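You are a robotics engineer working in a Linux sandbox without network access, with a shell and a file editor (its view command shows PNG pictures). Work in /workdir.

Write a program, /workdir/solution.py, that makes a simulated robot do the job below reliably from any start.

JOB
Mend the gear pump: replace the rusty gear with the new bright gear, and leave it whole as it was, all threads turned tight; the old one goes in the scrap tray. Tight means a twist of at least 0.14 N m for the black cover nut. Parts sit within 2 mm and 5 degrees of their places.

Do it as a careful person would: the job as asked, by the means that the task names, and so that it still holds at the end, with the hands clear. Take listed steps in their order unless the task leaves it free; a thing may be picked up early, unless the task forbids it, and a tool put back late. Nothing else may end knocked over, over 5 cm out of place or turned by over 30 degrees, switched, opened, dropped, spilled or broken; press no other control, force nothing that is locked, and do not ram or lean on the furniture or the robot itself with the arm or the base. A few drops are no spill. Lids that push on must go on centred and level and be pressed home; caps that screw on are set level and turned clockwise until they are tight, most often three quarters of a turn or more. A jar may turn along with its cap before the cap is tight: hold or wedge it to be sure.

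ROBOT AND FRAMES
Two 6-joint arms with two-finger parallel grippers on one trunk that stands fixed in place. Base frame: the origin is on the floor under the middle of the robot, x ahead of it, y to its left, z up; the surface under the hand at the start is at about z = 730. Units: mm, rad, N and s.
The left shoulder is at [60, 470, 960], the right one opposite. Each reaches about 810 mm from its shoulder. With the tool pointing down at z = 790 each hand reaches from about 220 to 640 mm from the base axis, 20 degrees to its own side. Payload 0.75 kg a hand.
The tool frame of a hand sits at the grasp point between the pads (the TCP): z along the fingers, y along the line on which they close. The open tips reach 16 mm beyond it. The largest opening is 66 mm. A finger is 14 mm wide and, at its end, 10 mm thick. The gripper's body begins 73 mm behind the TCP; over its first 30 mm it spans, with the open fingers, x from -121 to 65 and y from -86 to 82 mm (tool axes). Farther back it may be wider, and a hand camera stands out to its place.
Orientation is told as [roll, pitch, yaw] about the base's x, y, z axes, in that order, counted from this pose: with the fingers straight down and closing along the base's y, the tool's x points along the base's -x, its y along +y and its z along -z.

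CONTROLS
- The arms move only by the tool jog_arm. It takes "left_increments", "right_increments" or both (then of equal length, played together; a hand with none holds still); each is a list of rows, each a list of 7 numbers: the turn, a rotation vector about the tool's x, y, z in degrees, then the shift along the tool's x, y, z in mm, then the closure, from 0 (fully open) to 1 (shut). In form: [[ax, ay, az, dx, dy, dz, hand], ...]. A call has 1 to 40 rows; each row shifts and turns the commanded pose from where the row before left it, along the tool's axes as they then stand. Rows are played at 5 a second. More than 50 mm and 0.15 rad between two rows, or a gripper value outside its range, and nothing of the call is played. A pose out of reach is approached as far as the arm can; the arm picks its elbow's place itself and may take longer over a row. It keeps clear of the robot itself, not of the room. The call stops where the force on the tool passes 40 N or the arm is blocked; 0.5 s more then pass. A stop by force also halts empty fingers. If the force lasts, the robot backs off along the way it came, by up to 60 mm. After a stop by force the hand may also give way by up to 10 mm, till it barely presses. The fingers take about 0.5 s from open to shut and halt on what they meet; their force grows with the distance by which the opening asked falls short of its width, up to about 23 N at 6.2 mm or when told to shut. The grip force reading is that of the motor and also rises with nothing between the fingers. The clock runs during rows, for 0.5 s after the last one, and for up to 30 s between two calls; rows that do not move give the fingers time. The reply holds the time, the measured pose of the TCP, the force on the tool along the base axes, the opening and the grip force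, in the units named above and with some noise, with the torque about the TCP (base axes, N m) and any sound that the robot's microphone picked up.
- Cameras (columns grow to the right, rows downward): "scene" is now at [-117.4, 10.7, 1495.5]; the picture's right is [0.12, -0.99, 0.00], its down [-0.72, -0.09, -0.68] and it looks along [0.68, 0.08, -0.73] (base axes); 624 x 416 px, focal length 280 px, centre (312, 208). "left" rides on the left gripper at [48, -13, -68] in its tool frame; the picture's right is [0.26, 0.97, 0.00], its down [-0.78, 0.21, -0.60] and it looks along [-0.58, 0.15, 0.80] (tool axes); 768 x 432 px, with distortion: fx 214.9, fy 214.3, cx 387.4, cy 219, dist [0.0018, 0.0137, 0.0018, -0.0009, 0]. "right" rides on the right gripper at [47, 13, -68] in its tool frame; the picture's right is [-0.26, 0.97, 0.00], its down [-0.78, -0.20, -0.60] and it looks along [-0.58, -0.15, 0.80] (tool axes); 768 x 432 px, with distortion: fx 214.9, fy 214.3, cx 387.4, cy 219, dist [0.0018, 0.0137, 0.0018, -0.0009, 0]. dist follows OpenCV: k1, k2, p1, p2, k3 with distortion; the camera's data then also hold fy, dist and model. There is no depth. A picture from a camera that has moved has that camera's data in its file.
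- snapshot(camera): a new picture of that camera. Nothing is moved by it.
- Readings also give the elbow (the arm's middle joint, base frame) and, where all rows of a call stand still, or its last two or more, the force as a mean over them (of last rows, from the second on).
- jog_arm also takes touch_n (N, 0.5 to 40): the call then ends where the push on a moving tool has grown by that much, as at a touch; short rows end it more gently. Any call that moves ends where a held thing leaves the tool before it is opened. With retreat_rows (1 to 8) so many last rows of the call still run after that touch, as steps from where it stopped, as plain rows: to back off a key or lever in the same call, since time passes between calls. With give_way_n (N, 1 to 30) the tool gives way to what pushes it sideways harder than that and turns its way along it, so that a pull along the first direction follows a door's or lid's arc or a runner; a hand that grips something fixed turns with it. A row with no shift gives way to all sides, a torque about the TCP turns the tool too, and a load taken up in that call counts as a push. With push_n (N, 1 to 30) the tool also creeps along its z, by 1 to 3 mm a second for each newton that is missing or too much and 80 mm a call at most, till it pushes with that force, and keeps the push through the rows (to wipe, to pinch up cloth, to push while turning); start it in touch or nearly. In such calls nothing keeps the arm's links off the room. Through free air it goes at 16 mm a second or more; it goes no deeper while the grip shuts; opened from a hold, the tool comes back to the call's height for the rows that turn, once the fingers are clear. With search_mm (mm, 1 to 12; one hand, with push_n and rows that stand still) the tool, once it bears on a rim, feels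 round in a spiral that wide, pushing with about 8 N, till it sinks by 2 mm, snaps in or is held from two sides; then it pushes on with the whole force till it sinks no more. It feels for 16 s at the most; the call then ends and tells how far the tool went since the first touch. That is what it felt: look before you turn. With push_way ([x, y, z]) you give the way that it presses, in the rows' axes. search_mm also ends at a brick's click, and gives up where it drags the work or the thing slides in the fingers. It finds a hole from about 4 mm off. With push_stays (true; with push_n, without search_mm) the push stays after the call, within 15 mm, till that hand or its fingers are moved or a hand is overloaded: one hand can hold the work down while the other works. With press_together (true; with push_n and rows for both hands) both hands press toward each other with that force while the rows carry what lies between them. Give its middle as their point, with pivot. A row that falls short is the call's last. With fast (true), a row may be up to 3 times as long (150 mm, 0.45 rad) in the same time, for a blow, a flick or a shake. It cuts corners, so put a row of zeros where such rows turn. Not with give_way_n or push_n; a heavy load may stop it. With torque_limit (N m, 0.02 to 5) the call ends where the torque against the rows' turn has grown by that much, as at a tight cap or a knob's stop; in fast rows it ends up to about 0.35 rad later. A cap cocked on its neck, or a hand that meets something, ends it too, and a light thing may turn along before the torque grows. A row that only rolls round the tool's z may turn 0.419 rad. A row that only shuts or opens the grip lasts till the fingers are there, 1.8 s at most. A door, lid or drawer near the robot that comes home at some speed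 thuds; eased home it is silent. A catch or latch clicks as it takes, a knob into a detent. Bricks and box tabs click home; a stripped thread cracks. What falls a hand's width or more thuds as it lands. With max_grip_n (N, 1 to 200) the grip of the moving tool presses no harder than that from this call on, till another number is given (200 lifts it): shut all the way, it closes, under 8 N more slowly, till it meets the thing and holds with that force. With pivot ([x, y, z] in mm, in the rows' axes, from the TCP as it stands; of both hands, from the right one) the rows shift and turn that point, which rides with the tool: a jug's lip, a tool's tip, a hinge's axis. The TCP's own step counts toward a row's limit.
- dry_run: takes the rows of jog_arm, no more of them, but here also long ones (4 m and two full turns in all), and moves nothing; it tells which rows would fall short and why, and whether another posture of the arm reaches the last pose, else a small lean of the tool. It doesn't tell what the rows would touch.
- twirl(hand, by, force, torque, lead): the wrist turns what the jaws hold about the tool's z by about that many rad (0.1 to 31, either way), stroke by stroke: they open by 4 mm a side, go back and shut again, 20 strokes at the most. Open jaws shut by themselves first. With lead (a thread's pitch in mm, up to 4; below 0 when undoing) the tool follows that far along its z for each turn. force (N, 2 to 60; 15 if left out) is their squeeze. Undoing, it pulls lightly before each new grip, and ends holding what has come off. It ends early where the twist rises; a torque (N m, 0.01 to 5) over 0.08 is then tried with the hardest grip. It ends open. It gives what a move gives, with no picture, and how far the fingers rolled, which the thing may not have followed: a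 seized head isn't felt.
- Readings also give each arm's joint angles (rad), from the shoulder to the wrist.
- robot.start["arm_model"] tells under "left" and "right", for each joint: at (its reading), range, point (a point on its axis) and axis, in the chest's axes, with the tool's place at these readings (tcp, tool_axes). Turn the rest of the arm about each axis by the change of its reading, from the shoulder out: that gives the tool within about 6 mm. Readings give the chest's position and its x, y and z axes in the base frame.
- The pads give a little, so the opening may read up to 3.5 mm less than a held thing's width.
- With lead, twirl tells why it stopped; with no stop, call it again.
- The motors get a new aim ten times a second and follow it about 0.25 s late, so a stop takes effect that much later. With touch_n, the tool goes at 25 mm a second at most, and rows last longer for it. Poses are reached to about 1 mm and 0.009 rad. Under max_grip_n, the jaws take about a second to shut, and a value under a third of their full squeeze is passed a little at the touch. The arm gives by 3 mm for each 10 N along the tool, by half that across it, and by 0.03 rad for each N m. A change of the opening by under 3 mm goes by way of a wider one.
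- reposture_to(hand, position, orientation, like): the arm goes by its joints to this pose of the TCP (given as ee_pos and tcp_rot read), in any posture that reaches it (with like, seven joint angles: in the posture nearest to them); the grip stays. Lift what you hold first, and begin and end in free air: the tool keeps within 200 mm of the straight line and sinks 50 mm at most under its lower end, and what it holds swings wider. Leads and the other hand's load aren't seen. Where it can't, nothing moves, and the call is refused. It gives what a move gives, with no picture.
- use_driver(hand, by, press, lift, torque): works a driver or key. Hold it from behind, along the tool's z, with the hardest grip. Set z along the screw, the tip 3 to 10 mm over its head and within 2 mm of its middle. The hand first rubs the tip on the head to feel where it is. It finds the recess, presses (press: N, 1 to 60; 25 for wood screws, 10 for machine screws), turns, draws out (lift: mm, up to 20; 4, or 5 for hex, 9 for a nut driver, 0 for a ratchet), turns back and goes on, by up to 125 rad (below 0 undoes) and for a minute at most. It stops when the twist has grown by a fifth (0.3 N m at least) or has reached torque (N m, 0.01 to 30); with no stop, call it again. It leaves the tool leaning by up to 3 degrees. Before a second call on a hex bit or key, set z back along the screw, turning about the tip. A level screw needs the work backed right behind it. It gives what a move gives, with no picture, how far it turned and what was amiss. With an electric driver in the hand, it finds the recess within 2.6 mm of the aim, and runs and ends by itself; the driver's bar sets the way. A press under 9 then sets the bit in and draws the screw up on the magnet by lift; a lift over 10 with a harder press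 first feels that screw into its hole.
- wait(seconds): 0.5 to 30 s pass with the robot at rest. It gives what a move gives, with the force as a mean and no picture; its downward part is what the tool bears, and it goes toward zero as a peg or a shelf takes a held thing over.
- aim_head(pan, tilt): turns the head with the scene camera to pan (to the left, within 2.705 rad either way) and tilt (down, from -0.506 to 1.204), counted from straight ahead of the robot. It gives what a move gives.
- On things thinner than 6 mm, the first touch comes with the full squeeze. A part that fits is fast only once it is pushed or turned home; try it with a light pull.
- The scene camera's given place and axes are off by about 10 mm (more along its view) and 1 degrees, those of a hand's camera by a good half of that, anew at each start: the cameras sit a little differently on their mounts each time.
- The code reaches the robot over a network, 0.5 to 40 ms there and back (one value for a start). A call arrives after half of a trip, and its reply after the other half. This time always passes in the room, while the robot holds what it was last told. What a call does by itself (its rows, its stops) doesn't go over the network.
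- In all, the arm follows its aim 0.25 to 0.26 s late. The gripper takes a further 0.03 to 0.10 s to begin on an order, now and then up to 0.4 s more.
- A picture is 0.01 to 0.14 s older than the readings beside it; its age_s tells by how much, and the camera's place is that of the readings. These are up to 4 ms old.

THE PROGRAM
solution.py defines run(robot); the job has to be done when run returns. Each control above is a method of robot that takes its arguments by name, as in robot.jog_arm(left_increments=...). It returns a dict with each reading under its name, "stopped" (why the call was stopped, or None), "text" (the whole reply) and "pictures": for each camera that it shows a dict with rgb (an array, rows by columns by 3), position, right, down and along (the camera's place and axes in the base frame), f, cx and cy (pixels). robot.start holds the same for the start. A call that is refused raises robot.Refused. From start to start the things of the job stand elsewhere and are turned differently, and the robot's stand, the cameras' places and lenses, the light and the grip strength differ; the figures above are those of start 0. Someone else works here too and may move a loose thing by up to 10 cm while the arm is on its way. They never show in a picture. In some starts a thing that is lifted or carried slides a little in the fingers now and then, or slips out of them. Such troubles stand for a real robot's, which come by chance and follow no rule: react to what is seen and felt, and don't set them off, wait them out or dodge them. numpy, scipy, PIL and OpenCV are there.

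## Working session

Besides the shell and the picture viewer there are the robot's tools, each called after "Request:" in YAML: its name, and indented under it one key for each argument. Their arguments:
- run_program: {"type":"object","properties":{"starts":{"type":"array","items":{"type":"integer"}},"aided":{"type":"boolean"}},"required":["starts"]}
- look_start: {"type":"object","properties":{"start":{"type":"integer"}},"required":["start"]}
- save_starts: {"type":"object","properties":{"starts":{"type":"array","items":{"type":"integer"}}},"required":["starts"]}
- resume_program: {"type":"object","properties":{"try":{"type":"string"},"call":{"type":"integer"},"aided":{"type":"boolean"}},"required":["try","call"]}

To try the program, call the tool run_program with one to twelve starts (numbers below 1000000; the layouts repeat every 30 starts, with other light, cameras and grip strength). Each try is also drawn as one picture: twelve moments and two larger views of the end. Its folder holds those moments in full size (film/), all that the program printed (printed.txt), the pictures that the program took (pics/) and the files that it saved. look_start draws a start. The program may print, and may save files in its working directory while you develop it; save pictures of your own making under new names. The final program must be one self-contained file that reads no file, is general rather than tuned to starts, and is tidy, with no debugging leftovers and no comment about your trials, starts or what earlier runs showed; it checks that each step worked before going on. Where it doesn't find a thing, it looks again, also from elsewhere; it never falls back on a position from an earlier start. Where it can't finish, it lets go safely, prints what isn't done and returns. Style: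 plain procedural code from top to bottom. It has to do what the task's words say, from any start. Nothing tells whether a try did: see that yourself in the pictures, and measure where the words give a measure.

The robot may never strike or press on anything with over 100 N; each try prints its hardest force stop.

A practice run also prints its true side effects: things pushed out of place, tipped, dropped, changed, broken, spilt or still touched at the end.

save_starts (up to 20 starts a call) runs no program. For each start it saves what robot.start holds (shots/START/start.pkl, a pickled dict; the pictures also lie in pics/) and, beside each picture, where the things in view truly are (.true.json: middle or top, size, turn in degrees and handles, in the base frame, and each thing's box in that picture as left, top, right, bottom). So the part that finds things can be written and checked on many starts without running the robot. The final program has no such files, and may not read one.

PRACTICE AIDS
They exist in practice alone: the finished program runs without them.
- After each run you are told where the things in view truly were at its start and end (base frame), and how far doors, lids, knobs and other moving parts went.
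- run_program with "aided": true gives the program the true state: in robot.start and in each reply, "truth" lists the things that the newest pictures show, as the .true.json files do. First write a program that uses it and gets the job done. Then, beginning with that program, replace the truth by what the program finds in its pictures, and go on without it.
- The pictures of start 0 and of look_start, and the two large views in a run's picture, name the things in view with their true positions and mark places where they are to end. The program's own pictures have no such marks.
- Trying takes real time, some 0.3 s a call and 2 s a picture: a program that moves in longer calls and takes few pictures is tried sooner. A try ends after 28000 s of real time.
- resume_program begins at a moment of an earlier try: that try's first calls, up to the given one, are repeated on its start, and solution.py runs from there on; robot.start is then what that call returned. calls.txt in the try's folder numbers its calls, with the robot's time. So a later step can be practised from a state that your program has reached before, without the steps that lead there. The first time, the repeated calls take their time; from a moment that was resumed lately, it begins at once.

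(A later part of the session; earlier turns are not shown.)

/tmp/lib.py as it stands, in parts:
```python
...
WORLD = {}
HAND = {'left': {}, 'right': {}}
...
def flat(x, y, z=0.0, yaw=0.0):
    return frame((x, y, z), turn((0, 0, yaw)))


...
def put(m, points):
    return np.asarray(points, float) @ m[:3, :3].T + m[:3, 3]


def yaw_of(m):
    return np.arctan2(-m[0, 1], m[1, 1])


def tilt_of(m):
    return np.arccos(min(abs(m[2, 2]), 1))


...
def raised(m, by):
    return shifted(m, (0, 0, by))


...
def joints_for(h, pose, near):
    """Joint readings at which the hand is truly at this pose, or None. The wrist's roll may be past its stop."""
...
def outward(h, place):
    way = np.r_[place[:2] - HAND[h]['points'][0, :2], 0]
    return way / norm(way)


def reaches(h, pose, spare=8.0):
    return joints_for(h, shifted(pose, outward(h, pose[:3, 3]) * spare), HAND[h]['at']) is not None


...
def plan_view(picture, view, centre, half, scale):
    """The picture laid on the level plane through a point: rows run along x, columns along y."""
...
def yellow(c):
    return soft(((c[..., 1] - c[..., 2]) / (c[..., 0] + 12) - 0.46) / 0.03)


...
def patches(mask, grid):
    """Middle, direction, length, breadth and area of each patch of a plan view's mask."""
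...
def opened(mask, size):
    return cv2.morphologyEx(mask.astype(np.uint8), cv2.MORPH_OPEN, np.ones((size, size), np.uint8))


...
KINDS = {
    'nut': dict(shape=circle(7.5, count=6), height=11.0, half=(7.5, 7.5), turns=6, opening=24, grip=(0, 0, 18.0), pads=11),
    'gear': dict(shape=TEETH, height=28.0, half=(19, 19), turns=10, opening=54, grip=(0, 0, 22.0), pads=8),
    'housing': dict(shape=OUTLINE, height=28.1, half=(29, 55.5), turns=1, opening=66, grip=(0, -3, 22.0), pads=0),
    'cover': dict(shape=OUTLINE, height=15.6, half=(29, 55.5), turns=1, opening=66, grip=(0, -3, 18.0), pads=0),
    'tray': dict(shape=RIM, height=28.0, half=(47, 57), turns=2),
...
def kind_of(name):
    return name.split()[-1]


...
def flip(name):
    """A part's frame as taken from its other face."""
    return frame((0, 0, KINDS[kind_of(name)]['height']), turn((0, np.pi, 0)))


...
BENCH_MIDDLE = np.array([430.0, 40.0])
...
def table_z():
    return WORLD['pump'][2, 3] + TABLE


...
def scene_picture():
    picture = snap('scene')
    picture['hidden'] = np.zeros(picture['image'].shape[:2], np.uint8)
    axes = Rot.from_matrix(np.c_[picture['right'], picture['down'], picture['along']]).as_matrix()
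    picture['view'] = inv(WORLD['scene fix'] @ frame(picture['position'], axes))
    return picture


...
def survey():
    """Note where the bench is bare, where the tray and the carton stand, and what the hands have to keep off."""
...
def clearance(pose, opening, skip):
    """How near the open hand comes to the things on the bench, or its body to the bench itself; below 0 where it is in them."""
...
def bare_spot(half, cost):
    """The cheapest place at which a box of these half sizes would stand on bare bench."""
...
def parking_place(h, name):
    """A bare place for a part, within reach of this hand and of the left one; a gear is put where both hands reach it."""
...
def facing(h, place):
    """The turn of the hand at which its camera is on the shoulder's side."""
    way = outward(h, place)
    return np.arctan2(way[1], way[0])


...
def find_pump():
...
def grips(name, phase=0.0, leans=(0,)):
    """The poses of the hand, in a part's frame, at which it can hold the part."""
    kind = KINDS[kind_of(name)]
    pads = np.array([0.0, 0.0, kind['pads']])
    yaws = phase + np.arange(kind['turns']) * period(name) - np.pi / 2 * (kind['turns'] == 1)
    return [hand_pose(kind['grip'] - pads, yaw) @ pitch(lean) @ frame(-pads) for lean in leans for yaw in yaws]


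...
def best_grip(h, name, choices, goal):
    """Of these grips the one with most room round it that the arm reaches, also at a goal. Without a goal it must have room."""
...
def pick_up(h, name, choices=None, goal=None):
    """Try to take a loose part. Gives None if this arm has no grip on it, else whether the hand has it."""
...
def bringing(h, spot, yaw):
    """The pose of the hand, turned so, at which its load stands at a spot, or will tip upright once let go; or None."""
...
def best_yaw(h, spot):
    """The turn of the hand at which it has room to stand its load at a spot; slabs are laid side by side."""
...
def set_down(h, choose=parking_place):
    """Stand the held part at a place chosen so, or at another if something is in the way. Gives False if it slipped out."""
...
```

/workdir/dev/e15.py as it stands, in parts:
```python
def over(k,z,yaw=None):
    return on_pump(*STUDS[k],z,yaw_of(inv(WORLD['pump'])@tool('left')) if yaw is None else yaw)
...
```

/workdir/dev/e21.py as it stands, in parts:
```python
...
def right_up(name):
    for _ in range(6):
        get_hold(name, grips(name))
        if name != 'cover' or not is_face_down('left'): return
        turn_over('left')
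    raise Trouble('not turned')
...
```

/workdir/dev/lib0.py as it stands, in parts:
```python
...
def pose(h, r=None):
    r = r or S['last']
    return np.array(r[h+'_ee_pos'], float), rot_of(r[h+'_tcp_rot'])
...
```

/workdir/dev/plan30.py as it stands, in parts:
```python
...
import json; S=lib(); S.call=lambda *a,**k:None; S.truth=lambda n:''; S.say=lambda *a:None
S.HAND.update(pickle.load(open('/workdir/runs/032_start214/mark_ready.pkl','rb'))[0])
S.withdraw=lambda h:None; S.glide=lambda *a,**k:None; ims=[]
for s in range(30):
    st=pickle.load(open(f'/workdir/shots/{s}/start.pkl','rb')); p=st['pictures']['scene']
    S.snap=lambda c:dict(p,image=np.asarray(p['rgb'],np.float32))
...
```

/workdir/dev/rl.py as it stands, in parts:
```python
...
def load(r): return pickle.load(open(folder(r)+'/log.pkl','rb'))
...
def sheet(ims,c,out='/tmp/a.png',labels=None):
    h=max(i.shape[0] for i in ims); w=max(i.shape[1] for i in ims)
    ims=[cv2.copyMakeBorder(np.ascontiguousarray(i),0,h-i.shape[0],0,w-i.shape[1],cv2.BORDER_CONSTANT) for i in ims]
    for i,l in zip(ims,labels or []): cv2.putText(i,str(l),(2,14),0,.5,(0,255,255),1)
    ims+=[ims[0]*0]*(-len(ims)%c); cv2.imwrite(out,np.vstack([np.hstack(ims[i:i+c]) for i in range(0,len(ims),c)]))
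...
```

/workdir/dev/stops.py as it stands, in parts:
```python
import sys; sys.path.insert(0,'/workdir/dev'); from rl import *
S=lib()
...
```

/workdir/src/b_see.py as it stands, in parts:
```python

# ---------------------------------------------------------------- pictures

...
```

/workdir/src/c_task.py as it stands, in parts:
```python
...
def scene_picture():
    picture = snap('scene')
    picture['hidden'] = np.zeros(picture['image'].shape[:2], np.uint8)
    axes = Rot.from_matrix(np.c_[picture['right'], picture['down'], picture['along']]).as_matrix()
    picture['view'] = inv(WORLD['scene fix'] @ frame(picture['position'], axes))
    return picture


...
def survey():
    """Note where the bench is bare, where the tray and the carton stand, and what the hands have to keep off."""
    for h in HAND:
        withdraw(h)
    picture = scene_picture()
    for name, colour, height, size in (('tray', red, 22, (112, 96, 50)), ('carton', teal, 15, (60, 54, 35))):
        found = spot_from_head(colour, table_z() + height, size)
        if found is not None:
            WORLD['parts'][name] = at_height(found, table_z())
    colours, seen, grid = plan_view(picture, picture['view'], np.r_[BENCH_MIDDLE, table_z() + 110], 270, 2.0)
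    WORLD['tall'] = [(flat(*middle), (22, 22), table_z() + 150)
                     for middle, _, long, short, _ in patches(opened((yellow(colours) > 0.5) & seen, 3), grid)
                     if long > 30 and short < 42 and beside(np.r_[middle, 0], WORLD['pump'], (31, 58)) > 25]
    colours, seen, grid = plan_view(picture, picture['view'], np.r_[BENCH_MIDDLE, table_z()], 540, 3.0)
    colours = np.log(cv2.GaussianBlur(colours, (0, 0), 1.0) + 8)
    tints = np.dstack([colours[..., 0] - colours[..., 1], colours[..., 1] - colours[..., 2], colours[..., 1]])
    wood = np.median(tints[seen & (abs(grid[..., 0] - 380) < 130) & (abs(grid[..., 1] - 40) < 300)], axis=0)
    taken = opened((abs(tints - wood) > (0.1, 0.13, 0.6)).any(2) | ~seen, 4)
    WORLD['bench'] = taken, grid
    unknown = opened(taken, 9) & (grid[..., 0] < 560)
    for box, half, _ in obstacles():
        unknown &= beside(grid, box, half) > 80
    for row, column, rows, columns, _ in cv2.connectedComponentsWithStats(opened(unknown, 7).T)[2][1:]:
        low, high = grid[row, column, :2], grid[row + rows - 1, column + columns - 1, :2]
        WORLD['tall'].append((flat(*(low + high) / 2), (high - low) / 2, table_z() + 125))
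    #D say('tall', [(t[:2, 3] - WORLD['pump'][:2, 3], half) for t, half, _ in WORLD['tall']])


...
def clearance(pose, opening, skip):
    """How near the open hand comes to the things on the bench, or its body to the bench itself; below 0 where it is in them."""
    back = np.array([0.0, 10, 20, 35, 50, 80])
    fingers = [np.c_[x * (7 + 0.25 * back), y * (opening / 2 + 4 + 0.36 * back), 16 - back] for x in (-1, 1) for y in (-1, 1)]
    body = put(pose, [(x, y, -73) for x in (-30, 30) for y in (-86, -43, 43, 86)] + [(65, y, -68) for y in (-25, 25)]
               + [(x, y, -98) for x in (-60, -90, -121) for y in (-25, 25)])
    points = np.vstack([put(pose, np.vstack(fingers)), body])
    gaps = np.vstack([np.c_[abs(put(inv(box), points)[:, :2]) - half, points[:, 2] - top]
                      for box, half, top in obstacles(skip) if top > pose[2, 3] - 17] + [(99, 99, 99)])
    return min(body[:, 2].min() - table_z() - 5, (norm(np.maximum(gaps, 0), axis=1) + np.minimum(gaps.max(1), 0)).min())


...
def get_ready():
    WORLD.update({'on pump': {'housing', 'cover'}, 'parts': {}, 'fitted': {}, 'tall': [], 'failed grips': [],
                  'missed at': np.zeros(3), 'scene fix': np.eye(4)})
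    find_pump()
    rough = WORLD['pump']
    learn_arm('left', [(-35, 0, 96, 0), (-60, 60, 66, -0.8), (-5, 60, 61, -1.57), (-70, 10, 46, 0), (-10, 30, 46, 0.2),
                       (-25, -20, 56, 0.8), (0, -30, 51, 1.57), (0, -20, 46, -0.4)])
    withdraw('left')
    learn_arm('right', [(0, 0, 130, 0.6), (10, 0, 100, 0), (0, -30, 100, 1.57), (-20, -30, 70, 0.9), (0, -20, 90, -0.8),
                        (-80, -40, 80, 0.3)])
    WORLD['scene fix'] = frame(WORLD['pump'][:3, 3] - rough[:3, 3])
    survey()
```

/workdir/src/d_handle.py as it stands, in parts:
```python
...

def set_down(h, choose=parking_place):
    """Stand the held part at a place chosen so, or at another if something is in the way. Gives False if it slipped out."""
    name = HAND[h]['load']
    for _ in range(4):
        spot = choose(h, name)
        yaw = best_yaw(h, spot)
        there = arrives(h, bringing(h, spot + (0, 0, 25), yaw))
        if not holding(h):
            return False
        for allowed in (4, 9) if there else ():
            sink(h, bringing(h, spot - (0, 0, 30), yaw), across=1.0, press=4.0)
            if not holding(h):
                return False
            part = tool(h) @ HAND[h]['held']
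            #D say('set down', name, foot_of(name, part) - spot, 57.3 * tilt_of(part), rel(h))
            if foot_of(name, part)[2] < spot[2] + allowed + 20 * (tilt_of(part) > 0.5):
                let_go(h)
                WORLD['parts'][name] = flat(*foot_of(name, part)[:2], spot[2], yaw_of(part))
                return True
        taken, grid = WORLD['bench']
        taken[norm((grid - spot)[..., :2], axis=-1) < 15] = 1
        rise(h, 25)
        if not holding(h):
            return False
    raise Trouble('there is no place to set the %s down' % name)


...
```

View /tmp/a.png

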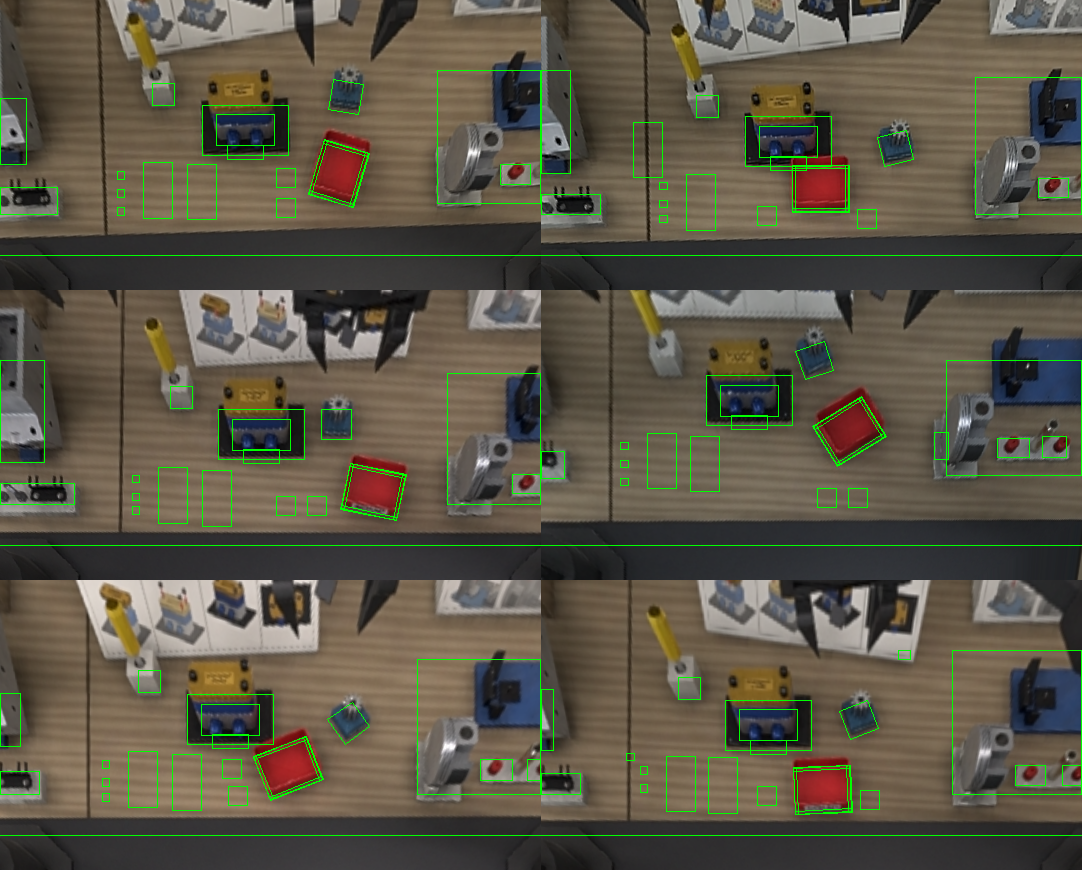

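```bash
cd /workdir && cat > dev/drv30.py <<'EOF'
import sys; sys.path.insert(0,'/workdir/dev'); from rl import *
import json; S=lib(); S.call=lambda *a,**k:None; S.truth=lambda n:''; S.say=lambda *a:None
S.HAND.update(pickle.load(open('/workdir/runs/032_start214/mark_ready.pkl','rb'))[0])
S.withdraw=lambda h:None; S.glide=lambda *a,**k:None; ims=[]
for s in range(30):
    st=pickle.load(open(f'/workdir/shots/{s}/start.pkl','rb')); p=st['pictures']['scene']
    S.snap=lambda c:dict(p,image=np.asarray(p['rgb'],np.float32))
    S.WORLD.clear(); S.WORLD.update({'scene fix':np.eye(4),'on pump': {'housing', 'cover'}, 'parts': {}, 'fitted': {}, 'tall': []})
    S.find_pump(); S.WORLD['pump']=S.flat(*S.WORLD['pump'][:3,3]); q=S.scene_picture()
    c,seen,g=S.plan_view(q,q['view'],np.r_[S.BENCH_MIDDLE,S.table_z()+110],270,2.)
    P=[(np.round(np.subtract(m,S.WORLD['pump'][:2,3])).astype(int).tolist(),round(l),round(sh)) for m,_,l,sh,_ in S.patches(S.opened((S.yellow(c)>.5)&seen,3),g) if l>15]
    t=json.load(open(glob.glob(f'/workdir/shots/{s}/pics/*scene*.true.json')[0])); t=t['things'] if isinstance(t,dict) else t
    T={x['name']:x.get('centre') for x in t}
    print(s,[ (np.array(v)-T['blue gear housing']).round().tolist() for k,v in T.items() if 'driver' in k and v],P)
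    if s in (3,4,9,25): ims+= [c[...,::-1].astype(np.uint8)[::-1,::-1],(np.dstack([S.yellow(c)]*3)*255).astype(np.uint8)[::-1,::-1]]
sheet(ims,4)
EOF
timeout 500 python dev/drv30.py
```

```text
0 [[70.0, 160.0, 12.0]] [([72, 165], 89, 22)]
1 [[70.0, 159.0, 12.0]] [([71, 162], 94, 25)]
2 [[70.0, 160.0, 12.0]] [([75, 159], 88, 23)]
3 [[70.0, 160.0, 12.0]] [([45, 141], 30, 8)]
4 [[70.0, 160.0, 12.0]] [([81, 165], 102, 25)]
5 [[70.0, 159.0, 12.0]] [([73, 162], 90, 25)]
6 [[70.0, 159.0, 12.0]] [([68, 155], 68, 15)]
7 [[70.0, 160.0, 12.0]] [([73, 160], 90, 22)]
8 [[70.0, 160.0, 12.0]] [([73, 161], 89, 22)]
9 [[70.0, 160.0, 12.0]] [([78, 165], 98, 24)]
10 [[70.0, 159.0, 12.0]] [([79, 161], 93, 22)]
11 [[70.0, 160.0, 12.0]] [([76, 158], 88, 23)]
12 [[70.0, 160.0, 12.0]] [([64, 158], 80, 22)]
13 [[70.0, 159.0, 12.0]] [([78, 162], 89, 23)]
14 [[70.0, 159.0, 12.0]] [([76, 164], 100, 22)]
15 [[70.0, 159.0, 12.0]] [([77, 160], 96, 23)]
16 [[70.0, 159.0, 12.0]] [([72, 159], 90, 23)]
17 [[70.0, 159.0, 12.0]] [([74, 158], 92, 24)]
18 [[70.0, 160.0, 12.0]] [([78, 163], 90, 23)]
19 [[70.0, 160.0, 12.0]] [([65, 158], 69, 21)]
20 [[70.0, 160.0, 12.0]] [([57, 152], 49, 20)]
21 [[70.0, 159.0, 12.0]] [([76, 161], 94, 24)]
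22 [[70.0, 160.0, 12.0]] [([77, 158], 89, 23)]
23 [[70.0, 160.0, 12.0]] [([70, 160], 91, 25)]
24 [[70.0, 159.0, 12.0]] [([81, 162], 97, 25)]
25 [[70.0, 160.0, 12.0]] [([78, 160], 98, 21)]
26 [[70.0, 159.0, 12.0]] [([75, 163], 90, 24)]
27 [[70.0, 160.0, 12.0]] [([77, 162], 93, 24)]
28 [[70.0, 159.0, 12.0]] [([74, 169], 94, 23)]
29 [[70.0, 160.0, 12.0]] [([71, 162], 72, 23), ([-28, 14], 15, 9)]
```

View /tmp/a.png

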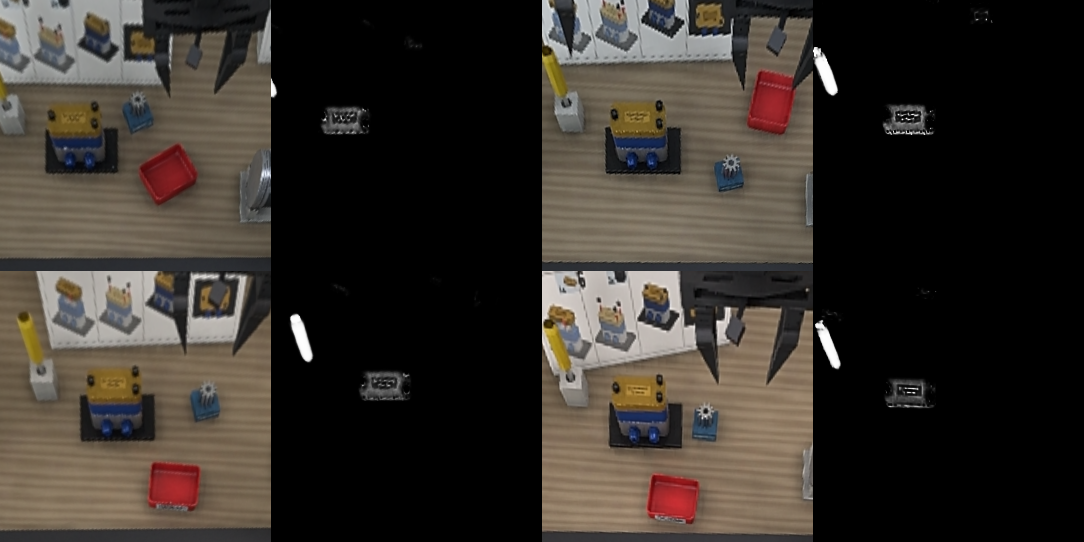

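```bash
cd /workdir && cp -r src /tmp/src_034 && python - <<'EOF'
import sys; sys.path.insert(0,'dev'); from ed import *
sub('c_task',"plan_view(picture, picture['view'], np.r_[BENCH_MIDDLE, table_z() + 110], 270, 2.0)","plan_view(picture, picture['view'], np.r_[WORLD['pump'][:2, 3], table_z() + 110], 270, 2.0)")
sub('c_task',"""               + [(x, y, -98) for x in (-60, -90, -121) for y in (-25, 25)])
""","""               + [(x, y, -98) for x in (-60, -90, -121) for y in (-25, 25)]
               + [(x, y, z) for x in (-45, 45) for y in (-40, 0, 40) for z in (-130, -165, -200, -235)])
""")
EOF
cat > dev/flip30.py <<'EOF'
import sys; sys.path.insert(0,'/workdir/dev'); from rl import *
import json; S=lib(); S.call=lambda *a,**k:None; S.truth=lambda n:''; S.say=lambda *a:None
S.HAND.update(pickle.load(open('/workdir/runs/032_start214/mark_ready.pkl','rb'))[0])
S.withdraw=lambda h:None; S.glide=lambda *a,**k:None; ims=[]
for s in map(int,sys.argv[1:]):
    st=pickle.load(open(f'/workdir/shots/{s}/start.pkl','rb')); p=st['pictures']['scene']
    S.snap=lambda c:dict(p,image=np.asarray(p['rgb'],np.float32))
    S.WORLD.clear(); S.WORLD.update({'scene fix':np.eye(4),'on pump': {'housing', 'cover'}, 'parts': {}, 'fitted': {}, 'tall': [],'failed grips':[]})
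    S.find_pump(); S.WORLD['pump']=S.flat(*S.WORLD['pump'][:3,3]); S.survey(); P=S.inv(S.WORLD['pump']); out=[]
    for n in S.NUTS:
        x=S.parking_place('left',n); S.WORLD['parts'][n]=S.flat(*x)
    print('==',s,S.WORLD['pump'][:2,3].round(),[(S.put(P,t[:3,3])[:2].round().tolist(),np.round(h).tolist()) for t,h,_ in S.WORLD['tall'] if abs(t[1,3]-400)<260])
    for wish in ((-120,176),(-120,320),(-15,290),(-40,320),(-60,200)):
        spot=S.put(S.WORLD['pump'],(*wish,S.TABLE))
        for yaw in (np.pi/2,np.pi/4,0,-np.pi/4):
            S.WORLD['parts']['cover']=part=S.flat(*spot,yaw); res=[]
            for end in (0,np.pi):
                g=S.flat(0,0,0,end)@S.flat(0,-33)@S.grips('cover',0,[-0.62])[0]; pose=part@g
                r=all(S.reaches('left',S.raised(pose,u)) for u in (0,45)); c=S.clearance(pose,66,'cover')
                S.HAND['left'].update(load='cover',held=S.inv(g)@S.flip('cover')); keep=S.WORLD['parts'].pop('cover')
                y=S.best_yaw('left',spot); b=S.bringing('left',spot,y); S.WORLD['parts']['cover']=keep
                res.append('z%s reach %d clear %4d'%(pose[:2,2].round(1),r,c)+(' | down z%s clear %4d'%(b[:3,2].round(1),S.clearance(b,66,'cover')) if b is not None else ' none'))
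            print(wish,'%4d'%np.degrees(yaw),'  ||  '.join(res))
EOF
timeout 500 python dev/flip30.py 14 3
```

```text
== 14 [420. 120.] [([76.0, 164.0], [22, 22]), ([-126.0, 421.0], [22.0, 39.0]), ([-0.0, 440.0], [52.0, 20.0])]
(-120, 176)   90 z[-0.6  0. ] reach 1 clear   -9 | down z[-0.9 -0.3 -0.3] clear    8  ||  z[ 0.6 -0. ] reach 1 clear  -79 | down z[ 0.1  1.  -0.3] clear   15
(-120, 176)   45 z[-0.4  0.4] reach 1 clear  -28 | down z[-0.9 -0.3 -0.3] clear    8  ||  z[ 0.4 -0.4] reach 1 clear  -41 | down z[ 0.1  1.  -0.3] clear   15
(-120, 176)    0 z[-0.   0.6] reach 1 clear   15 | down z[-0.9 -0.3 -0.3] clear    8  ||  z[-0.  -0.6] reach 1 clear   14 | down z[ 0.1  1.  -0.3] clear   15
(-120, 176)  -45 z[0.4 0.4] reach 1 clear  -41 | down z[-0.9 -0.3 -0.3] clear    8  ||  z[-0.4 -0.4] reach 1 clear    3 | down z[ 0.1  1.  -0.3] clear   15
(-120, 320)   90 z[-0.6  0. ] reach 1 clear   15 | down z[-1.   0.  -0.3] clear   15  ||  z[ 0.6 -0. ] reach 1 clear  -79 | down z[ 0.1  1.  -0.3] clear   19
(-120, 320)   45 z[-0.4  0.4] reach 1 clear    3 | down z[-1.   0.  -0.3] clear   15  ||  z[ 0.4 -0.4] reach 1 clear  -41 | down z[ 0.1  1.  -0.3] clear   19
(-120, 320)    0 z[-0.   0.6] reach 1 clear   14 | down z[-1.   0.  -0.3] clear   15  ||  z[-0.  -0.6] reach 1 clear   -1 | down z[ 0.1  1.  -0.3] clear   19
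(-120, 320)  -45 z[0.4 0.4] reach 1 clear  -41 | down z[-1.   0.  -0.3] clear   15  ||  z[-0.4 -0.4] reach 1 clear  -18 | down z[ 0.1  1.  -0.3] clear   19
(-15, 290)   90 z[-0.6  0. ] reach 1 clear   18 | down z[-0.9 -0.  -0.5] clear   18  ||  z[ 0.6 -0. ] reach 1 clear    6 | down z[ 0.6  0.8 -0.3] clear   23
(-15, 290)   45 z[-0.4  0.4] reach 1 clear  -13 | down z[-0.9 -0.  -0.5] clear   18  ||  z[ 0.4 -0.4] reach 1 clear  -16 | down z[ 0.6  0.8 -0.3] clear   23
(-15, 290)    0 z[-0.   0.6] reach 1 clear    1 | down z[-0.9 -0.  -0.5] clear   18  ||  z[-0.  -0.6] reach 1 clear  -17 | down z[ 0.6  0.8 -0.3] clear   23
(-15, 290)  -45 z[0.4 0.4] reach 1 clear   22 | down z[-0.9 -0.  -0.5] clear   18  ||  z[-0.4 -0.4] reach 1 clear   -2 | down z[ 0.6  0.8 -0.3] clear   23
(-40, 320)   90 z[-0.6  0. ] reach 1 clear   15 | down z[-0.9 -0.  -0.4] clear   16  ||  z[ 0.6 -0. ] reach 0 clear   -6 | down z[ 0.3  0.9 -0.3] clear   35
(-40, 320)   45 z[-0.4  0.4] reach 1 clear  -18 | down z[-0.9 -0.  -0.4] clear   16  ||  z[ 0.4 -0.4] reach 1 clear  -18 | down z[ 0.3  0.9 -0.3] clear   35
(-40, 320)    0 z[-0.   0.6] reach 1 clear   13 | down z[-0.9 -0.  -0.4] clear   16  ||  z[-0.  -0.6] reach 1 clear  -22 | down z[ 0.3  0.9 -0.3] clear   35
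(-40, 320)  -45 z[0.4 0.4] reach 1 clear   22 | down z[-0.9 -0.  -0.4] clear   16  ||  z[-0.4 -0.4] reach 1 clear  -12 | down z[ 0.3  0.9 -0.3] clear   35
(-60, 200)   90 z[-0.6  0. ] reach 1 clear  -10 | down z[-0.9 -0.  -0.3] clear    0  ||  z[ 0.6 -0. ] reach 1 clear  -19 | down z[ 0.3  0.9 -0.3] clear   17
(-60, 200)   45 z[-0.4  0.4] reach 1 clear    0 | down z[-0.9 -0.  -0.3] clear    0  ||  z[ 0.4 -0.4] reach 1 clear   18 | down z[ 0.3  0.9 -0.3] clear   17
(-60, 200)    0 z[-0.   0.6] reach 1 clear   -5 | down z[-0.9 -0.  -0.3] clear    0  ||  z[-0.  -0.6] reach 1 clear    4 | down z[ 0.3  0.9 -0.3] clear   17
(-60, 200)  -45 z[0.4 0.4] reach 1 clear   18 | down z[-0.9 -0.  -0.3] clear    0  ||  z[-0.4 -0.4] reach 1 clear   10 | down z[ 0.3  0.9 -0.3] clear   17
== 3 [478. 165.] [([71.0, 159.0], [22, 22]), ([-129.0, 392.0], [27.0, 22.0])]
(-120, 176)   90 z[-0.6  0. ] reach 1 clear  -14 | down z[-0.9 -0.3 -0.3] clear    6  ||  z[ 0.6 -0. ] reach 1 clear  -21 | down z[ 0.3  0.9 -0.3] clear   35
(-120, 176)   45 z[-0.4  0.4] reach 1 clear  -28 | down z[-0.9 -0.3 -0.3] clear    6  ||  z[ 0.4 -0.4] reach 1 clear    3 | down z[ 0.3  0.9 -0.3] clear   35
(-120, 176)    0 z[-0.   0.6] reach 1 clear   15 | down z[-0.9 -0.3 -0.3] clear    6  ||  z[-0.  -0.6] reach 1 clear    2 | down z[ 0.3  0.9 -0.3] clear   35
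(-120, 176)  -45 z[0.4 0.4] reach 1 clear   16 | down z[-0.9 -0.3 -0.3] clear    6  ||  z[-0.4 -0.4] reach 1 clear    3 | down z[ 0.3  0.9 -0.3] clear   35
(-120, 320)   90 z[-0.6  0. ] reach 1 clear   11 | down z[-1.   0.  -0.3] clear    7  ||  z[ 0.6 -0. ] reach 1 clear  -21 | down z[ 0.3  0.9 -0.3] clear   35
(-120, 320)   45 z[-0.4  0.4] reach 1 clear    3 | down z[-1.   0.  -0.3] clear    7  ||  z[ 0.4 -0.4] reach 1 clear  -18 | down z[ 0.3  0.9 -0.3] clear   35
(-120, 320)    0 z[-0.   0.6] reach 1 clear   13 | down z[-1.   0.  -0.3] clear    7  ||  z[-0.  -0.6] reach 1 clear    7 | down z[ 0.3  0.9 -0.3] clear   35
(-120, 320)  -45 z[0.4 0.4] reach 1 clear    3 | down z[-1.   0.  -0.3] clear    7  ||  z[-0.4 -0.4] reach 1 clear  -17 | down z[ 0.3  0.9 -0.3] clear   35
(-15, 290)   90 z[-0.6  0. ] reach 1 clear   22 | down z[-0.8 -0.  -0.6] clear   23  ||  z[ 0.6 -0. ] reach 0 clear   -6 | down z[ 0.9  0.3 -0.3] clear   14
(-15, 290)   45 z[-0.4  0.4] reach 1 clear  -11 | down z[-0.8 -0.  -0.6] clear   23  ||  z[ 0.4 -0.4] reach 1 clear  -17 | down z[ 0.9  0.3 -0.3] clear   14
(-15, 290)    0 z[-0.   0.6] reach 1 clear    6 | down z[-0.8 -0.  -0.6] clear   23  ||  z[-0.  -0.6] reach 1 clear    1 | down z[ 0.9  0.3 -0.3] clear   14
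(-15, 290)  -45 z[0.4 0.4] reach 1 clear   22 | down z[-0.8 -0.  -0.6] clear   23  ||  z[-0.4 -0.4] reach 1 clear   22 | down z[ 0.9  0.3 -0.3] clear   14
(-40, 320)   90 z[-0.6  0. ] reach 1 clear   22 | down z[-0.8  0.  -0.6] clear   53  ||  z[ 0.6 -0. ] reach 1 clear  -15 | down z[ 0.8  0.5 -0.3] clear   12
(-40, 320)   45 z[-0.4  0.4] reach 1 clear  -13 | down z[-0.8  0.  -0.6] clear   53  ||  z[ 0.4 -0.4] reach 1 clear    1 | down z[ 0.8  0.5 -0.3] clear   12
(-40, 320)    0 z[-0.   0.6] reach 1 clear   13 | down z[-0.8  0.  -0.6] clear   53  ||  z[-0.  -0.6] reach 1 clear   -3 | down z[ 0.8  0.5 -0.3] clear   12
(-40, 320)  -45 z[0.4 0.4] reach 1 clear   22 | down z[-0.8  0.  -0.6] clear   53  ||  z[-0.4 -0.4] reach 1 clear   22 | down z[ 0.8  0.5 -0.3] clear   12
(-60, 200)   90 z[-0.6  0. ] reach 1 clear   -5 | down z[-0.6 -0.8 -0.3] clear   31  ||  z[ 0.6 -0. ] reach 1 clear    3 | down z[ 0.6  0.8 -0.3] clear   25
(-60, 200)   45 z[-0.4  0.4] reach 1 clear   -1 | down z[-0.6 -0.8 -0.3] clear   31  ||  z[ 0.4 -0.4] reach 1 clear   21 | down z[ 0.6  0.8 -0.3] clear   25
(-60, 200)    0 z[-0.   0.6] reach 1 clear   -5 | down z[-0.6 -0.8 -0.3] clear   31  ||  z[-0.  -0.6] reach 1 clear    2 | down z[ 0.6  0.8 -0.3] clear   25
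(-60, 200)  -45 z[0.4 0.4] reach 1 clear   22 | down z[-0.6 -0.8 -0.3] clear   31  ||  z[-0.4 -0.4] reach 1 clear   10 | down z[ 0.6  0.8 -0.3] clear   25
```

```bash
cd /workdir && python - <<'EOF'
import sys; sys.path.insert(0,'dev'); from ed import *
fun('d_handle','best_yaw','''
def best_yaw(h, spot, heading):
    """The turn of the hand at which it has room to stand its load at a spot; a slab is laid at its heading, if it is given one."""
    name, held = HAND[h]['load'], HAND[h]['held']
    if kind_of(name) == 'nut':
        wish, weight = 0, 10
    elif kind_of(name) == 'gear' or heading is None:
        wish, weight = facing(h, spot), 3
    else:
        wish, weight = yaw_of(inv(held)) + heading, 40

    def cost(by):
        pose = bringing(h, spot, wish + by)
        if pose is None:
            return np.inf
        return weight * abs(by) + 60 * tilt_of(pose @ held) - 2 * min(clearance(pose, KINDS[kind_of(name)]['opening'], None), 10)

    return wish + min(np.arange(-10, 11) * 0.3, key=cost)
''')
sub('d_handle','def set_down(h, choose=parking_place):','def set_down(h, choose=parking_place, heading=np.pi / 2):')
sub('d_handle','yaw = best_yaw(h, spot)','yaw = best_yaw(h, spot, heading)')
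fun('d_handle','turn_over','''
def turning_place(h, name):
    wish = put(WORLD['pump'], (-120, 135, 0))
    return bare_spot((54, 90), lambda places: norm((places - wish)[:, :2], axis=1))


def turn_over(h):
    """Put the held cover down, take it by one end, stand it on the other and let it tip over."""
    ends = [flat(0, 0, 0, end) @ flat(0, -33) @ grips('cover', 0, [-0.62])[0] for end in (0, np.pi)]
    if set_down(h, turning_place, 0) and pick_up(h, 'cover', ends):
        HAND[h]['held'] = HAND[h]['held'] @ flip('cover')
        set_down(h, turning_place, None)
''')
EOF
cat > dev/flip30.py <<'EOF'
import sys; sys.path.insert(0,'/workdir/dev'); from rl import *
import json; S=lib(); S.call=lambda *a,**k:None; S.truth=lambda n:''; S.say=lambda *a:None
S.HAND.update(pickle.load(open('/workdir/runs/032_start214/mark_ready.pkl','rb'))[0])
S.withdraw=lambda h:None; S.glide=lambda *a,**k:None; ims=[]
for s in range(30):
    st=pickle.load(open(f'/workdir/shots/{s}/start.pkl','rb')); p=st['pictures']['scene']
    S.snap=lambda c:dict(p,image=np.asarray(p['rgb'],np.float32))
    S.WORLD.clear(); S.WORLD.update({'scene fix':np.eye(4),'on pump': {'housing', 'cover'}, 'parts': {}, 'fitted': {}, 'tall': [],'failed grips':[]})
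    S.find_pump(); S.WORLD['pump']=S.flat(*S.WORLD['pump'][:3,3]); S.survey(); P=S.inv(S.WORLD['pump']); out=[]
    for n in S.NUTS:
        x=S.parking_place('left',n); S.WORLD['parts'][n]=S.flat(*x)
    spot=S.turning_place('left','cover')
    S.HAND['left'].update(load='cover',held=S.inv(S.grips('cover')[0])); b=S.bringing('left',spot,S.best_yaw('left',spot,0))
    S.WORLD['parts']['cover']=part=b@S.HAND['left']['held']; c0=S.clearance(b,66,'cover')
    ends=[S.flat(0,0,0,end)@S.flat(0,-33)@S.grips('cover',0,[-0.62])[0] for end in (0,np.pi)]
    g=S.best_grip('left','cover',ends,None); t=(s,S.WORLD['pump'][:2,3].round(),S.put(P,spot)[:2].round(),'yaw %d clear %d'%(np.degrees(S.yaw_of(part)),c0))
    if g is None: print(*t,'NO GRIP',[round(S.clearance(part@g,66,'cover')) for g in ends]); continue
    pose=part@g; c=S.clearance(pose,66,'cover'); S.HAND['left'].update(held=S.inv(g)@S.flip('cover')); S.WORLD['parts'].pop('cover')
    b=S.bringing('left',spot,S.best_yaw('left',spot,None))
    print(*t,'pick z%s clear %d'%(pose[:2,2].round(1),c),'down z%s clear %4d'%(b[:3,2].round(2),S.clearance(b,66,'cover')),S.joints_for('left',b,S.HAND['left']['at']))
EOF
timeout 550 python dev/flip30.py
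```

```text
0 [439.  90.] [-120.  136.] yaw 0 clear 45 pick z[-0.  -0.6] clear 22 down z[-0.36 -0.89 -0.27] clear   35 [ 0.14  0.71  2.08  1.21  1.41 -2.82]
1 [416.  87.] [-121.  136.] yaw 0 clear 21 pick z[-0.  -0.6] clear 21 down z[-0.41 -0.87 -0.27] clear   35 [ 0.17  0.7   2.13  1.19  1.4  -2.86]
2 [410.  59.] [-121.  134.] yaw 0 clear 15 pick z[-0.  -0.6] clear 15 down z[-0.47 -0.84 -0.27] clear   35 [ 0.27  0.71  2.07  1.21  1.41 -2.81]
3 [478. 165.] [-120.  136.] yaw 0 clear 45 pick z[-0.  -0.6] clear 22 down z[ 0.42 -0.87 -0.27] clear   19 [-0.1   0.63  2.57  1.89  1.33 -3.23]
4 [478. 122.] [-120.  134.] yaw 0 clear 43 pick z[-0.  -0.6] clear 22 down z[ 0.33 -0.91 -0.27] clear   12 [ 0.07  0.63  2.51  1.94  1.3  -3.16]
5 [417.  85.] [-119.  135.] yaw 0 clear 24 pick z[-0.  -0.6] clear 22 down z[-0.41 -0.87 -0.27] clear   35 [ 0.18  0.7   2.12  1.19  1.41 -2.85]
6 [424.  87.] [-120.  136.] yaw 0 clear 30 pick z[-0.  -0.6] clear 22 down z[-0.39 -0.88 -0.27] clear   35 [ 0.17  0.7   2.11  1.2   1.41 -2.84]
7 [417.  75.] [-119.  136.] yaw 0 clear 24 pick z[-0.  -0.6] clear 22 down z[-0.42 -0.87 -0.27] clear   35 [ 0.21  0.71  2.1   1.2   1.41 -2.83]
8 [411.  59.] [-119.  134.] yaw 0 clear 18 pick z[-0.  -0.6] clear 18 down z[-0.46 -0.84 -0.27] clear   35 [ 0.27  0.71  2.06  1.21  1.41 -2.81]
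9 [489.  85.] [-119.  135.] yaw 0 clear 44 pick z[-0.  -0.6] clear 22 down z[-0.29 -0.92 -0.27] clear   23 [ 0.13  0.76  1.94  1.25  1.41 -2.72]
10 [421.  79.] [-120.  135.] yaw 0 clear 27 pick z[-0.  -0.6] clear 22 down z[-0.41 -0.87 -0.27] clear   35 [ 0.2   0.71  2.1   1.2   1.41 -2.83]
11 [409.  71.] [-120.  134.] yaw 0 clear 15 pick z[-0.  -0.6] clear 15 down z[-0.45 -0.85 -0.27] clear   35 [ 0.24  0.7   2.1   1.2   1.41 -2.83]
12 [443. 142.] [-121.  135.] yaw 0 clear 44 pick z[-0.  -0.6] clear 22 down z[-0.25 -0.93 -0.27] clear   13 [-0.03  0.68  2.18  1.17  1.4  -2.89]
13 [438.  66.] [-119.  136.] yaw 0 clear 44 pick z[-0.  -0.6] clear 22 down z[-0.4  -0.88 -0.27] clear   35 [ 0.22  0.73  2.03  1.23  1.41 -2.78]
14 [420. 120.] [-119.  136.] yaw 0 clear 27 pick z[-0.  -0.6] clear 22 down z[-0.33 -0.9  -0.27] clear   29 [ 0.05  0.68  2.19  1.16  1.4  -2.9 ]
15 [407. 113.] [-121.  134.] yaw 0 clear 12 pick z[-0.  -0.6] clear 12 down z[-0.38 -0.88 -0.27] clear   34 [ 0.1   0.68  2.2   1.15  1.4  -2.91]
16 [415.  84.] [-120.  136.] yaw 0 clear 21 pick z[-0.  -0.6] clear 21 down z[-0.41 -0.87 -0.27] clear   35 [ 0.18  0.7   2.12  1.19  1.4  -2.85]
17 [409. 126.] [-120.  136.] yaw 0 clear 15 pick z[-0.  -0.6] clear 15 down z[-0.34 -0.9  -0.27] clear   24 [ 0.04  0.67  2.22  1.14  1.4  -2.93]
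18 [441.  86.] [-119.  134.] yaw 0 clear 43 pick z[-0.  -0.6] clear 22 down z[-0.37 -0.89 -0.27] clear   33 [ 0.16  0.72  2.06  1.21  1.41 -2.81]
19 [431.  82.] [-121.  135.] yaw 0 clear 36 pick z[-0.  -0.6] clear 22 down z[-0.39 -0.88 -0.27] clear   35 [ 0.18  0.71  2.08  1.21  1.41 -2.82]
20 [398.  78.] [-121.  136.] yaw 0 clear 3 pick z[-0.   0.6] clear 3 down z[-0.46 -0.85 -0.27] clear   34 [ 0.22  0.69  2.15  1.18  1.4  -2.87]
21 [418.  62.] [-120.  134.] yaw 0 clear 24 pick z[-0.  -0.6] clear 22 down z[-0.45 -0.85 -0.27] clear   35 [ 0.26  0.72  2.06  1.22  1.41 -2.81]
22 [417.  61.] [-119.  135.] yaw 0 clear 24 pick z[-0.  -0.6] clear 22 down z[-0.45 -0.85 -0.27] clear   35 [ 0.26  0.72  2.06  1.22  1.41 -2.81]
23 [429.  74.] [-119.  134.] yaw 0 clear 36 pick z[-0.  -0.6] clear 22 down z[-0.41 -0.87 -0.27] clear   35 [ 0.21  0.72  2.06  1.21  1.41 -2.81]
24 [444.  73.] [-119.  135.] yaw 0 clear 44 pick z[-0.  -0.6] clear 22 down z[-0.38 -0.88 -0.27] clear   35 [ 0.2   0.73  2.03  1.23  1.41 -2.78]
25 [475. 120.] [-120.  136.] yaw 0 clear 44 pick z[-0.  -0.6] clear 22 down z[ 0.32 -0.91 -0.27] clear   20 [ 0.07  0.63  2.51  1.93  1.31 -3.17]
26 [416.  85.] [-121.  135.] yaw 0 clear 21 pick z[-0.  -0.6] clear 21 down z[-0.41 -0.87 -0.27] clear   35 [ 0.18  0.7   2.12  1.19  1.4  -2.85]
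27 [425.  95.] [-121.  134.] yaw 0 clear 30 pick z[-0.  -0.6] clear 22 down z[-0.38 -0.88 -0.27] clear   35 [ 0.15  0.7   2.12  1.19  1.4  -2.85]
28 [437.  87.] [-121.  136.] yaw 0 clear 42 pick z[-0.  -0.6] clear 22 down z[-0.37 -0.89 -0.27] clear   35 [ 0.16  0.71  2.08  1.21  1.41 -2.82]
29 [443. 141.] [-121.  136.] yaw 0 clear 45 pick z[-0.  -0.6] clear 22 down z[ 0.32 -0.91 -0.27] clear    9 [-0.04  0.64  2.62  1.85  1.34 -3.28]
```

```bash
cd /workdir && python - <<'EOF'
import sys; sys.path.insert(0,'dev'); from ed import *
sub('d_handle',"""        return weight * abs(by) + 60 * tilt_of(pose @ held) - 2 * min(clearance(pose, KINDS[kind_of(name)]['opening'], None), 10)
""","""        sideways = abs(np.cross(outward(h, spot), pose[:3, 2])[2])    # at 1 the wrist locks
        return (weight * abs(by) + 60 * tilt_of(pose @ held) + 400 * max(sideways - 0.88, 0)
                - 2 * min(clearance(pose, KINDS[kind_of(name)]['opening'], None), 10))
""")
sub('d_handle',"(-120, 135, 0)","(-120, 145, 0)")
EOF
timeout 550 python dev/flip30.py; python -c "
import pickle;H=pickle.load(open('/workdir/runs/032_start214/mark_ready.pkl','rb'))[0];print(H['left']['range'],H['left']['points'])"
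```

```text
0 [439.  90.] [-120.  142.] yaw 0 clear 45 pick z[-0.  -0.6] clear 22 down z[ 0.2   0.94 -0.27] clear   25 [ 1.14  0.98  1.37 -0.72  1.94  2.63]
1 [416.  87.] [-121.  142.] yaw 0 clear 21 pick z[-0.  -0.6] clear 21 down z[-0.4  -0.88 -0.27] clear   35 [ 0.15  0.69  2.14  1.18  1.4  -2.87]
2 [410.  59.] [-121.  143.] yaw 0 clear 15 pick z[-0.  -0.6] clear 15 down z[-0.46 -0.85 -0.27] clear   35 [ 0.25  0.71  2.09  1.2   1.41 -2.83]
3 [478. 165.] [-120.  142.] yaw 0 clear 50 pick z[-0.  -0.6] clear 22 down z[ 0.44 -0.86 -0.27] clear   16 [-0.13  0.63  2.58  1.89  1.33 -3.24]
4 [478. 122.] [-120.  143.] yaw 0 clear 51 pick z[-0.  -0.6] clear 22 down z[ 0.35 -0.9  -0.27] clear   17 [ 0.04  0.63  2.52  1.93  1.31 -3.18]
5 [417.  85.] [-119.  141.] yaw 0 clear 24 pick z[-0.  -0.6] clear 22 down z[-0.4  -0.88 -0.27] clear   35 [ 0.16  0.7   2.13  1.19  1.4  -2.86]
6 [424.  87.] [-120.  142.] yaw 0 clear 30 pick z[-0.  -0.6] clear 22 down z[ 0.24  0.93 -0.27] clear    7 [ 1.18  0.96  1.41 -0.71  1.92  2.65]
7 [417.  75.] [-119.  142.] yaw 0 clear 24 pick z[-0.  -0.6] clear 22 down z[-0.41 -0.87 -0.27] clear   35 [ 0.19  0.7   2.11  1.2   1.41 -2.84]
8 [411.  59.] [-119.  143.] yaw 0 clear 18 pick z[-0.  -0.6] clear 18 down z[-0.45 -0.85 -0.27] clear   35 [ 0.24  0.71  2.09  1.21  1.41 -2.83]
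9 [489.  85.] [-119.  141.] yaw 0 clear 49 pick z[-0.  -0.6] clear 22 down z[ 0.13  0.95 -0.27] clear   16 [ 1.03  1.1   1.1  -0.79  2.04  2.51]
10 [421.  79.] [-120.  141.] yaw 0 clear 27 pick z[-0.  -0.6] clear 22 down z[-0.4  -0.87 -0.27] clear   35 [ 0.18  0.7   2.11  1.2   1.41 -2.84]
11 [409.  71.] [-120.  143.] yaw 0 clear 15 pick z[-0.  -0.6] clear 15 down z[-0.44 -0.86 -0.27] clear   35 [ 0.21  0.7   2.12  1.19  1.4  -2.85]
12 [443. 142.] [-121.  141.] yaw 0 clear 48 pick z[-0.  -0.6] clear 22 down z[ 0.09  0.96 -0.27] clear   13 [ 1.04  0.92  1.52 -0.68  1.88  2.7 ]
13 [438.  66.] [-119.  142.] yaw 0 clear 45 pick z[-0.  -0.6] clear 22 down z[ 0.25  0.93 -0.27] clear   22 [ 1.17  1.02  1.27 -0.74  1.98  2.59]
14 [420. 120.] [-119.  142.] yaw 0 clear 27 pick z[-0.  -0.6] clear 22 down z[ 0.17  0.95 -0.27] clear   10 [ 1.13  0.91  1.54 -0.67  1.87  2.71]
15 [407. 113.] [-121.  143.] yaw 0 clear 12 pick z[-0.  -0.6] clear 12 down z[-0.36 -0.89 -0.27] clear   24 [ 0.06  0.67  2.22  1.14  1.4  -2.92]
16 [415.  84.] [-120.  142.] yaw 0 clear 21 pick z[-0.  -0.6] clear 21 down z[-0.4  -0.87 -0.27] clear   35 [ 0.16  0.69  2.14  1.19  1.4  -2.86]
17 [409. 126.] [-120.  142.] yaw 0 clear 15 pick z[-0.  -0.6] clear 15 down z[-0.33 -0.9  -0.27] clear   18 [ 0.01  0.67  2.23  1.13  1.39 -2.94]
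18 [441.  86.] [-119.  143.] yaw 0 clear 48 pick z[-0.  -0.6] clear 22 down z[ 0.2   0.94 -0.27] clear   25 [ 1.13  0.99  1.34 -0.73  1.95  2.62]
19 [431.  82.] [-121.  141.] yaw 0 clear 36 pick z[-0.  -0.6] clear 22 down z[ 0.24  0.93 -0.27] clear   13 [ 1.17  0.98  1.37 -0.72  1.94  2.63]
20 [398.  78.] [-121.  142.] yaw 0 clear 3 pick z[-0.   0.6] clear 3 down z[-0.45 -0.85 -0.27] clear   35 [ 0.2   0.69  2.16  1.17  1.4  -2.88]
21 [418.  62.] [-120.  143.] yaw 0 clear 24 pick z[-0.  -0.6] clear 22 down z[-0.43 -0.86 -0.27] clear   35 [ 0.23  0.71  2.08  1.21  1.41 -2.82]
22 [417.  61.] [-119.  141.] yaw 0 clear 24 pick z[-0.  -0.6] clear 22 down z[-0.44 -0.86 -0.27] clear   35 [ 0.24  0.71  2.07  1.21  1.41 -2.82]
23 [429.  74.] [-119.  143.] yaw 0 clear 36 pick z[-0.  -0.6] clear 22 down z[ 0.25  0.93 -0.27] clear   12 [ 1.18  0.99  1.34 -0.72  1.95  2.62]
24 [444.  73.] [-119.  141.] yaw 0 clear 49 pick z[-0.  -0.6] clear 22 down z[ 0.23  0.94 -0.27] clear   28 [ 1.15  1.02  1.27 -0.74  1.98  2.59]
25 [475. 120.] [-120.  142.] yaw 0 clear 49 pick z[-0.  -0.6] clear 22 down z[ 0.34 -0.9  -0.27] clear   18 [ 0.04  0.63  2.52  1.93  1.31 -3.18]
26 [416.  85.] [-121.  141.] yaw 0 clear 21 pick z[-0.  -0.6] clear 21 down z[-0.4  -0.87 -0.27] clear   35 [ 0.16  0.69  2.14  1.19  1.4  -2.86]
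27 [425.  95.] [-121.  143.] yaw 0 clear 30 pick z[-0.  -0.6] clear 22 down z[ 0.22  0.94 -0.27] clear    9 [ 1.17  0.95  1.44 -0.7   1.91  2.67]
28 [437.  87.] [-121.  142.] yaw 0 clear 42 pick z[-0.  -0.6] clear 22 down z[ 0.22  0.94 -0.27] clear   21 [ 1.15  0.98  1.37 -0.72  1.94  2.63]
29 [443. 141.] [-121.  142.] yaw 0 clear 48 pick z[-0.  -0.6] clear 22 down z[ 0.09  0.96 -0.27] clear   13 [ 1.04  0.92  1.52 -0.68  1.88  2.7 ]
[[-3.05433  3.05433]
 [-1.81514  1.22173]
 [ 0.03491  3.10669]
 [-3.05433  3.05433]
 [-1.8326   2.19911]
 [-3.05433  3.05433]] [[  59.5  470.2  912.5]
 [  59.5  470.2  960.5]
 [ 121.9  395.7 1250.5]
 [ 247.9  245.2 1288.7]
 [ 311.   169.9 1307.7]
 [ 310.3  170.9 1203. ]]
```

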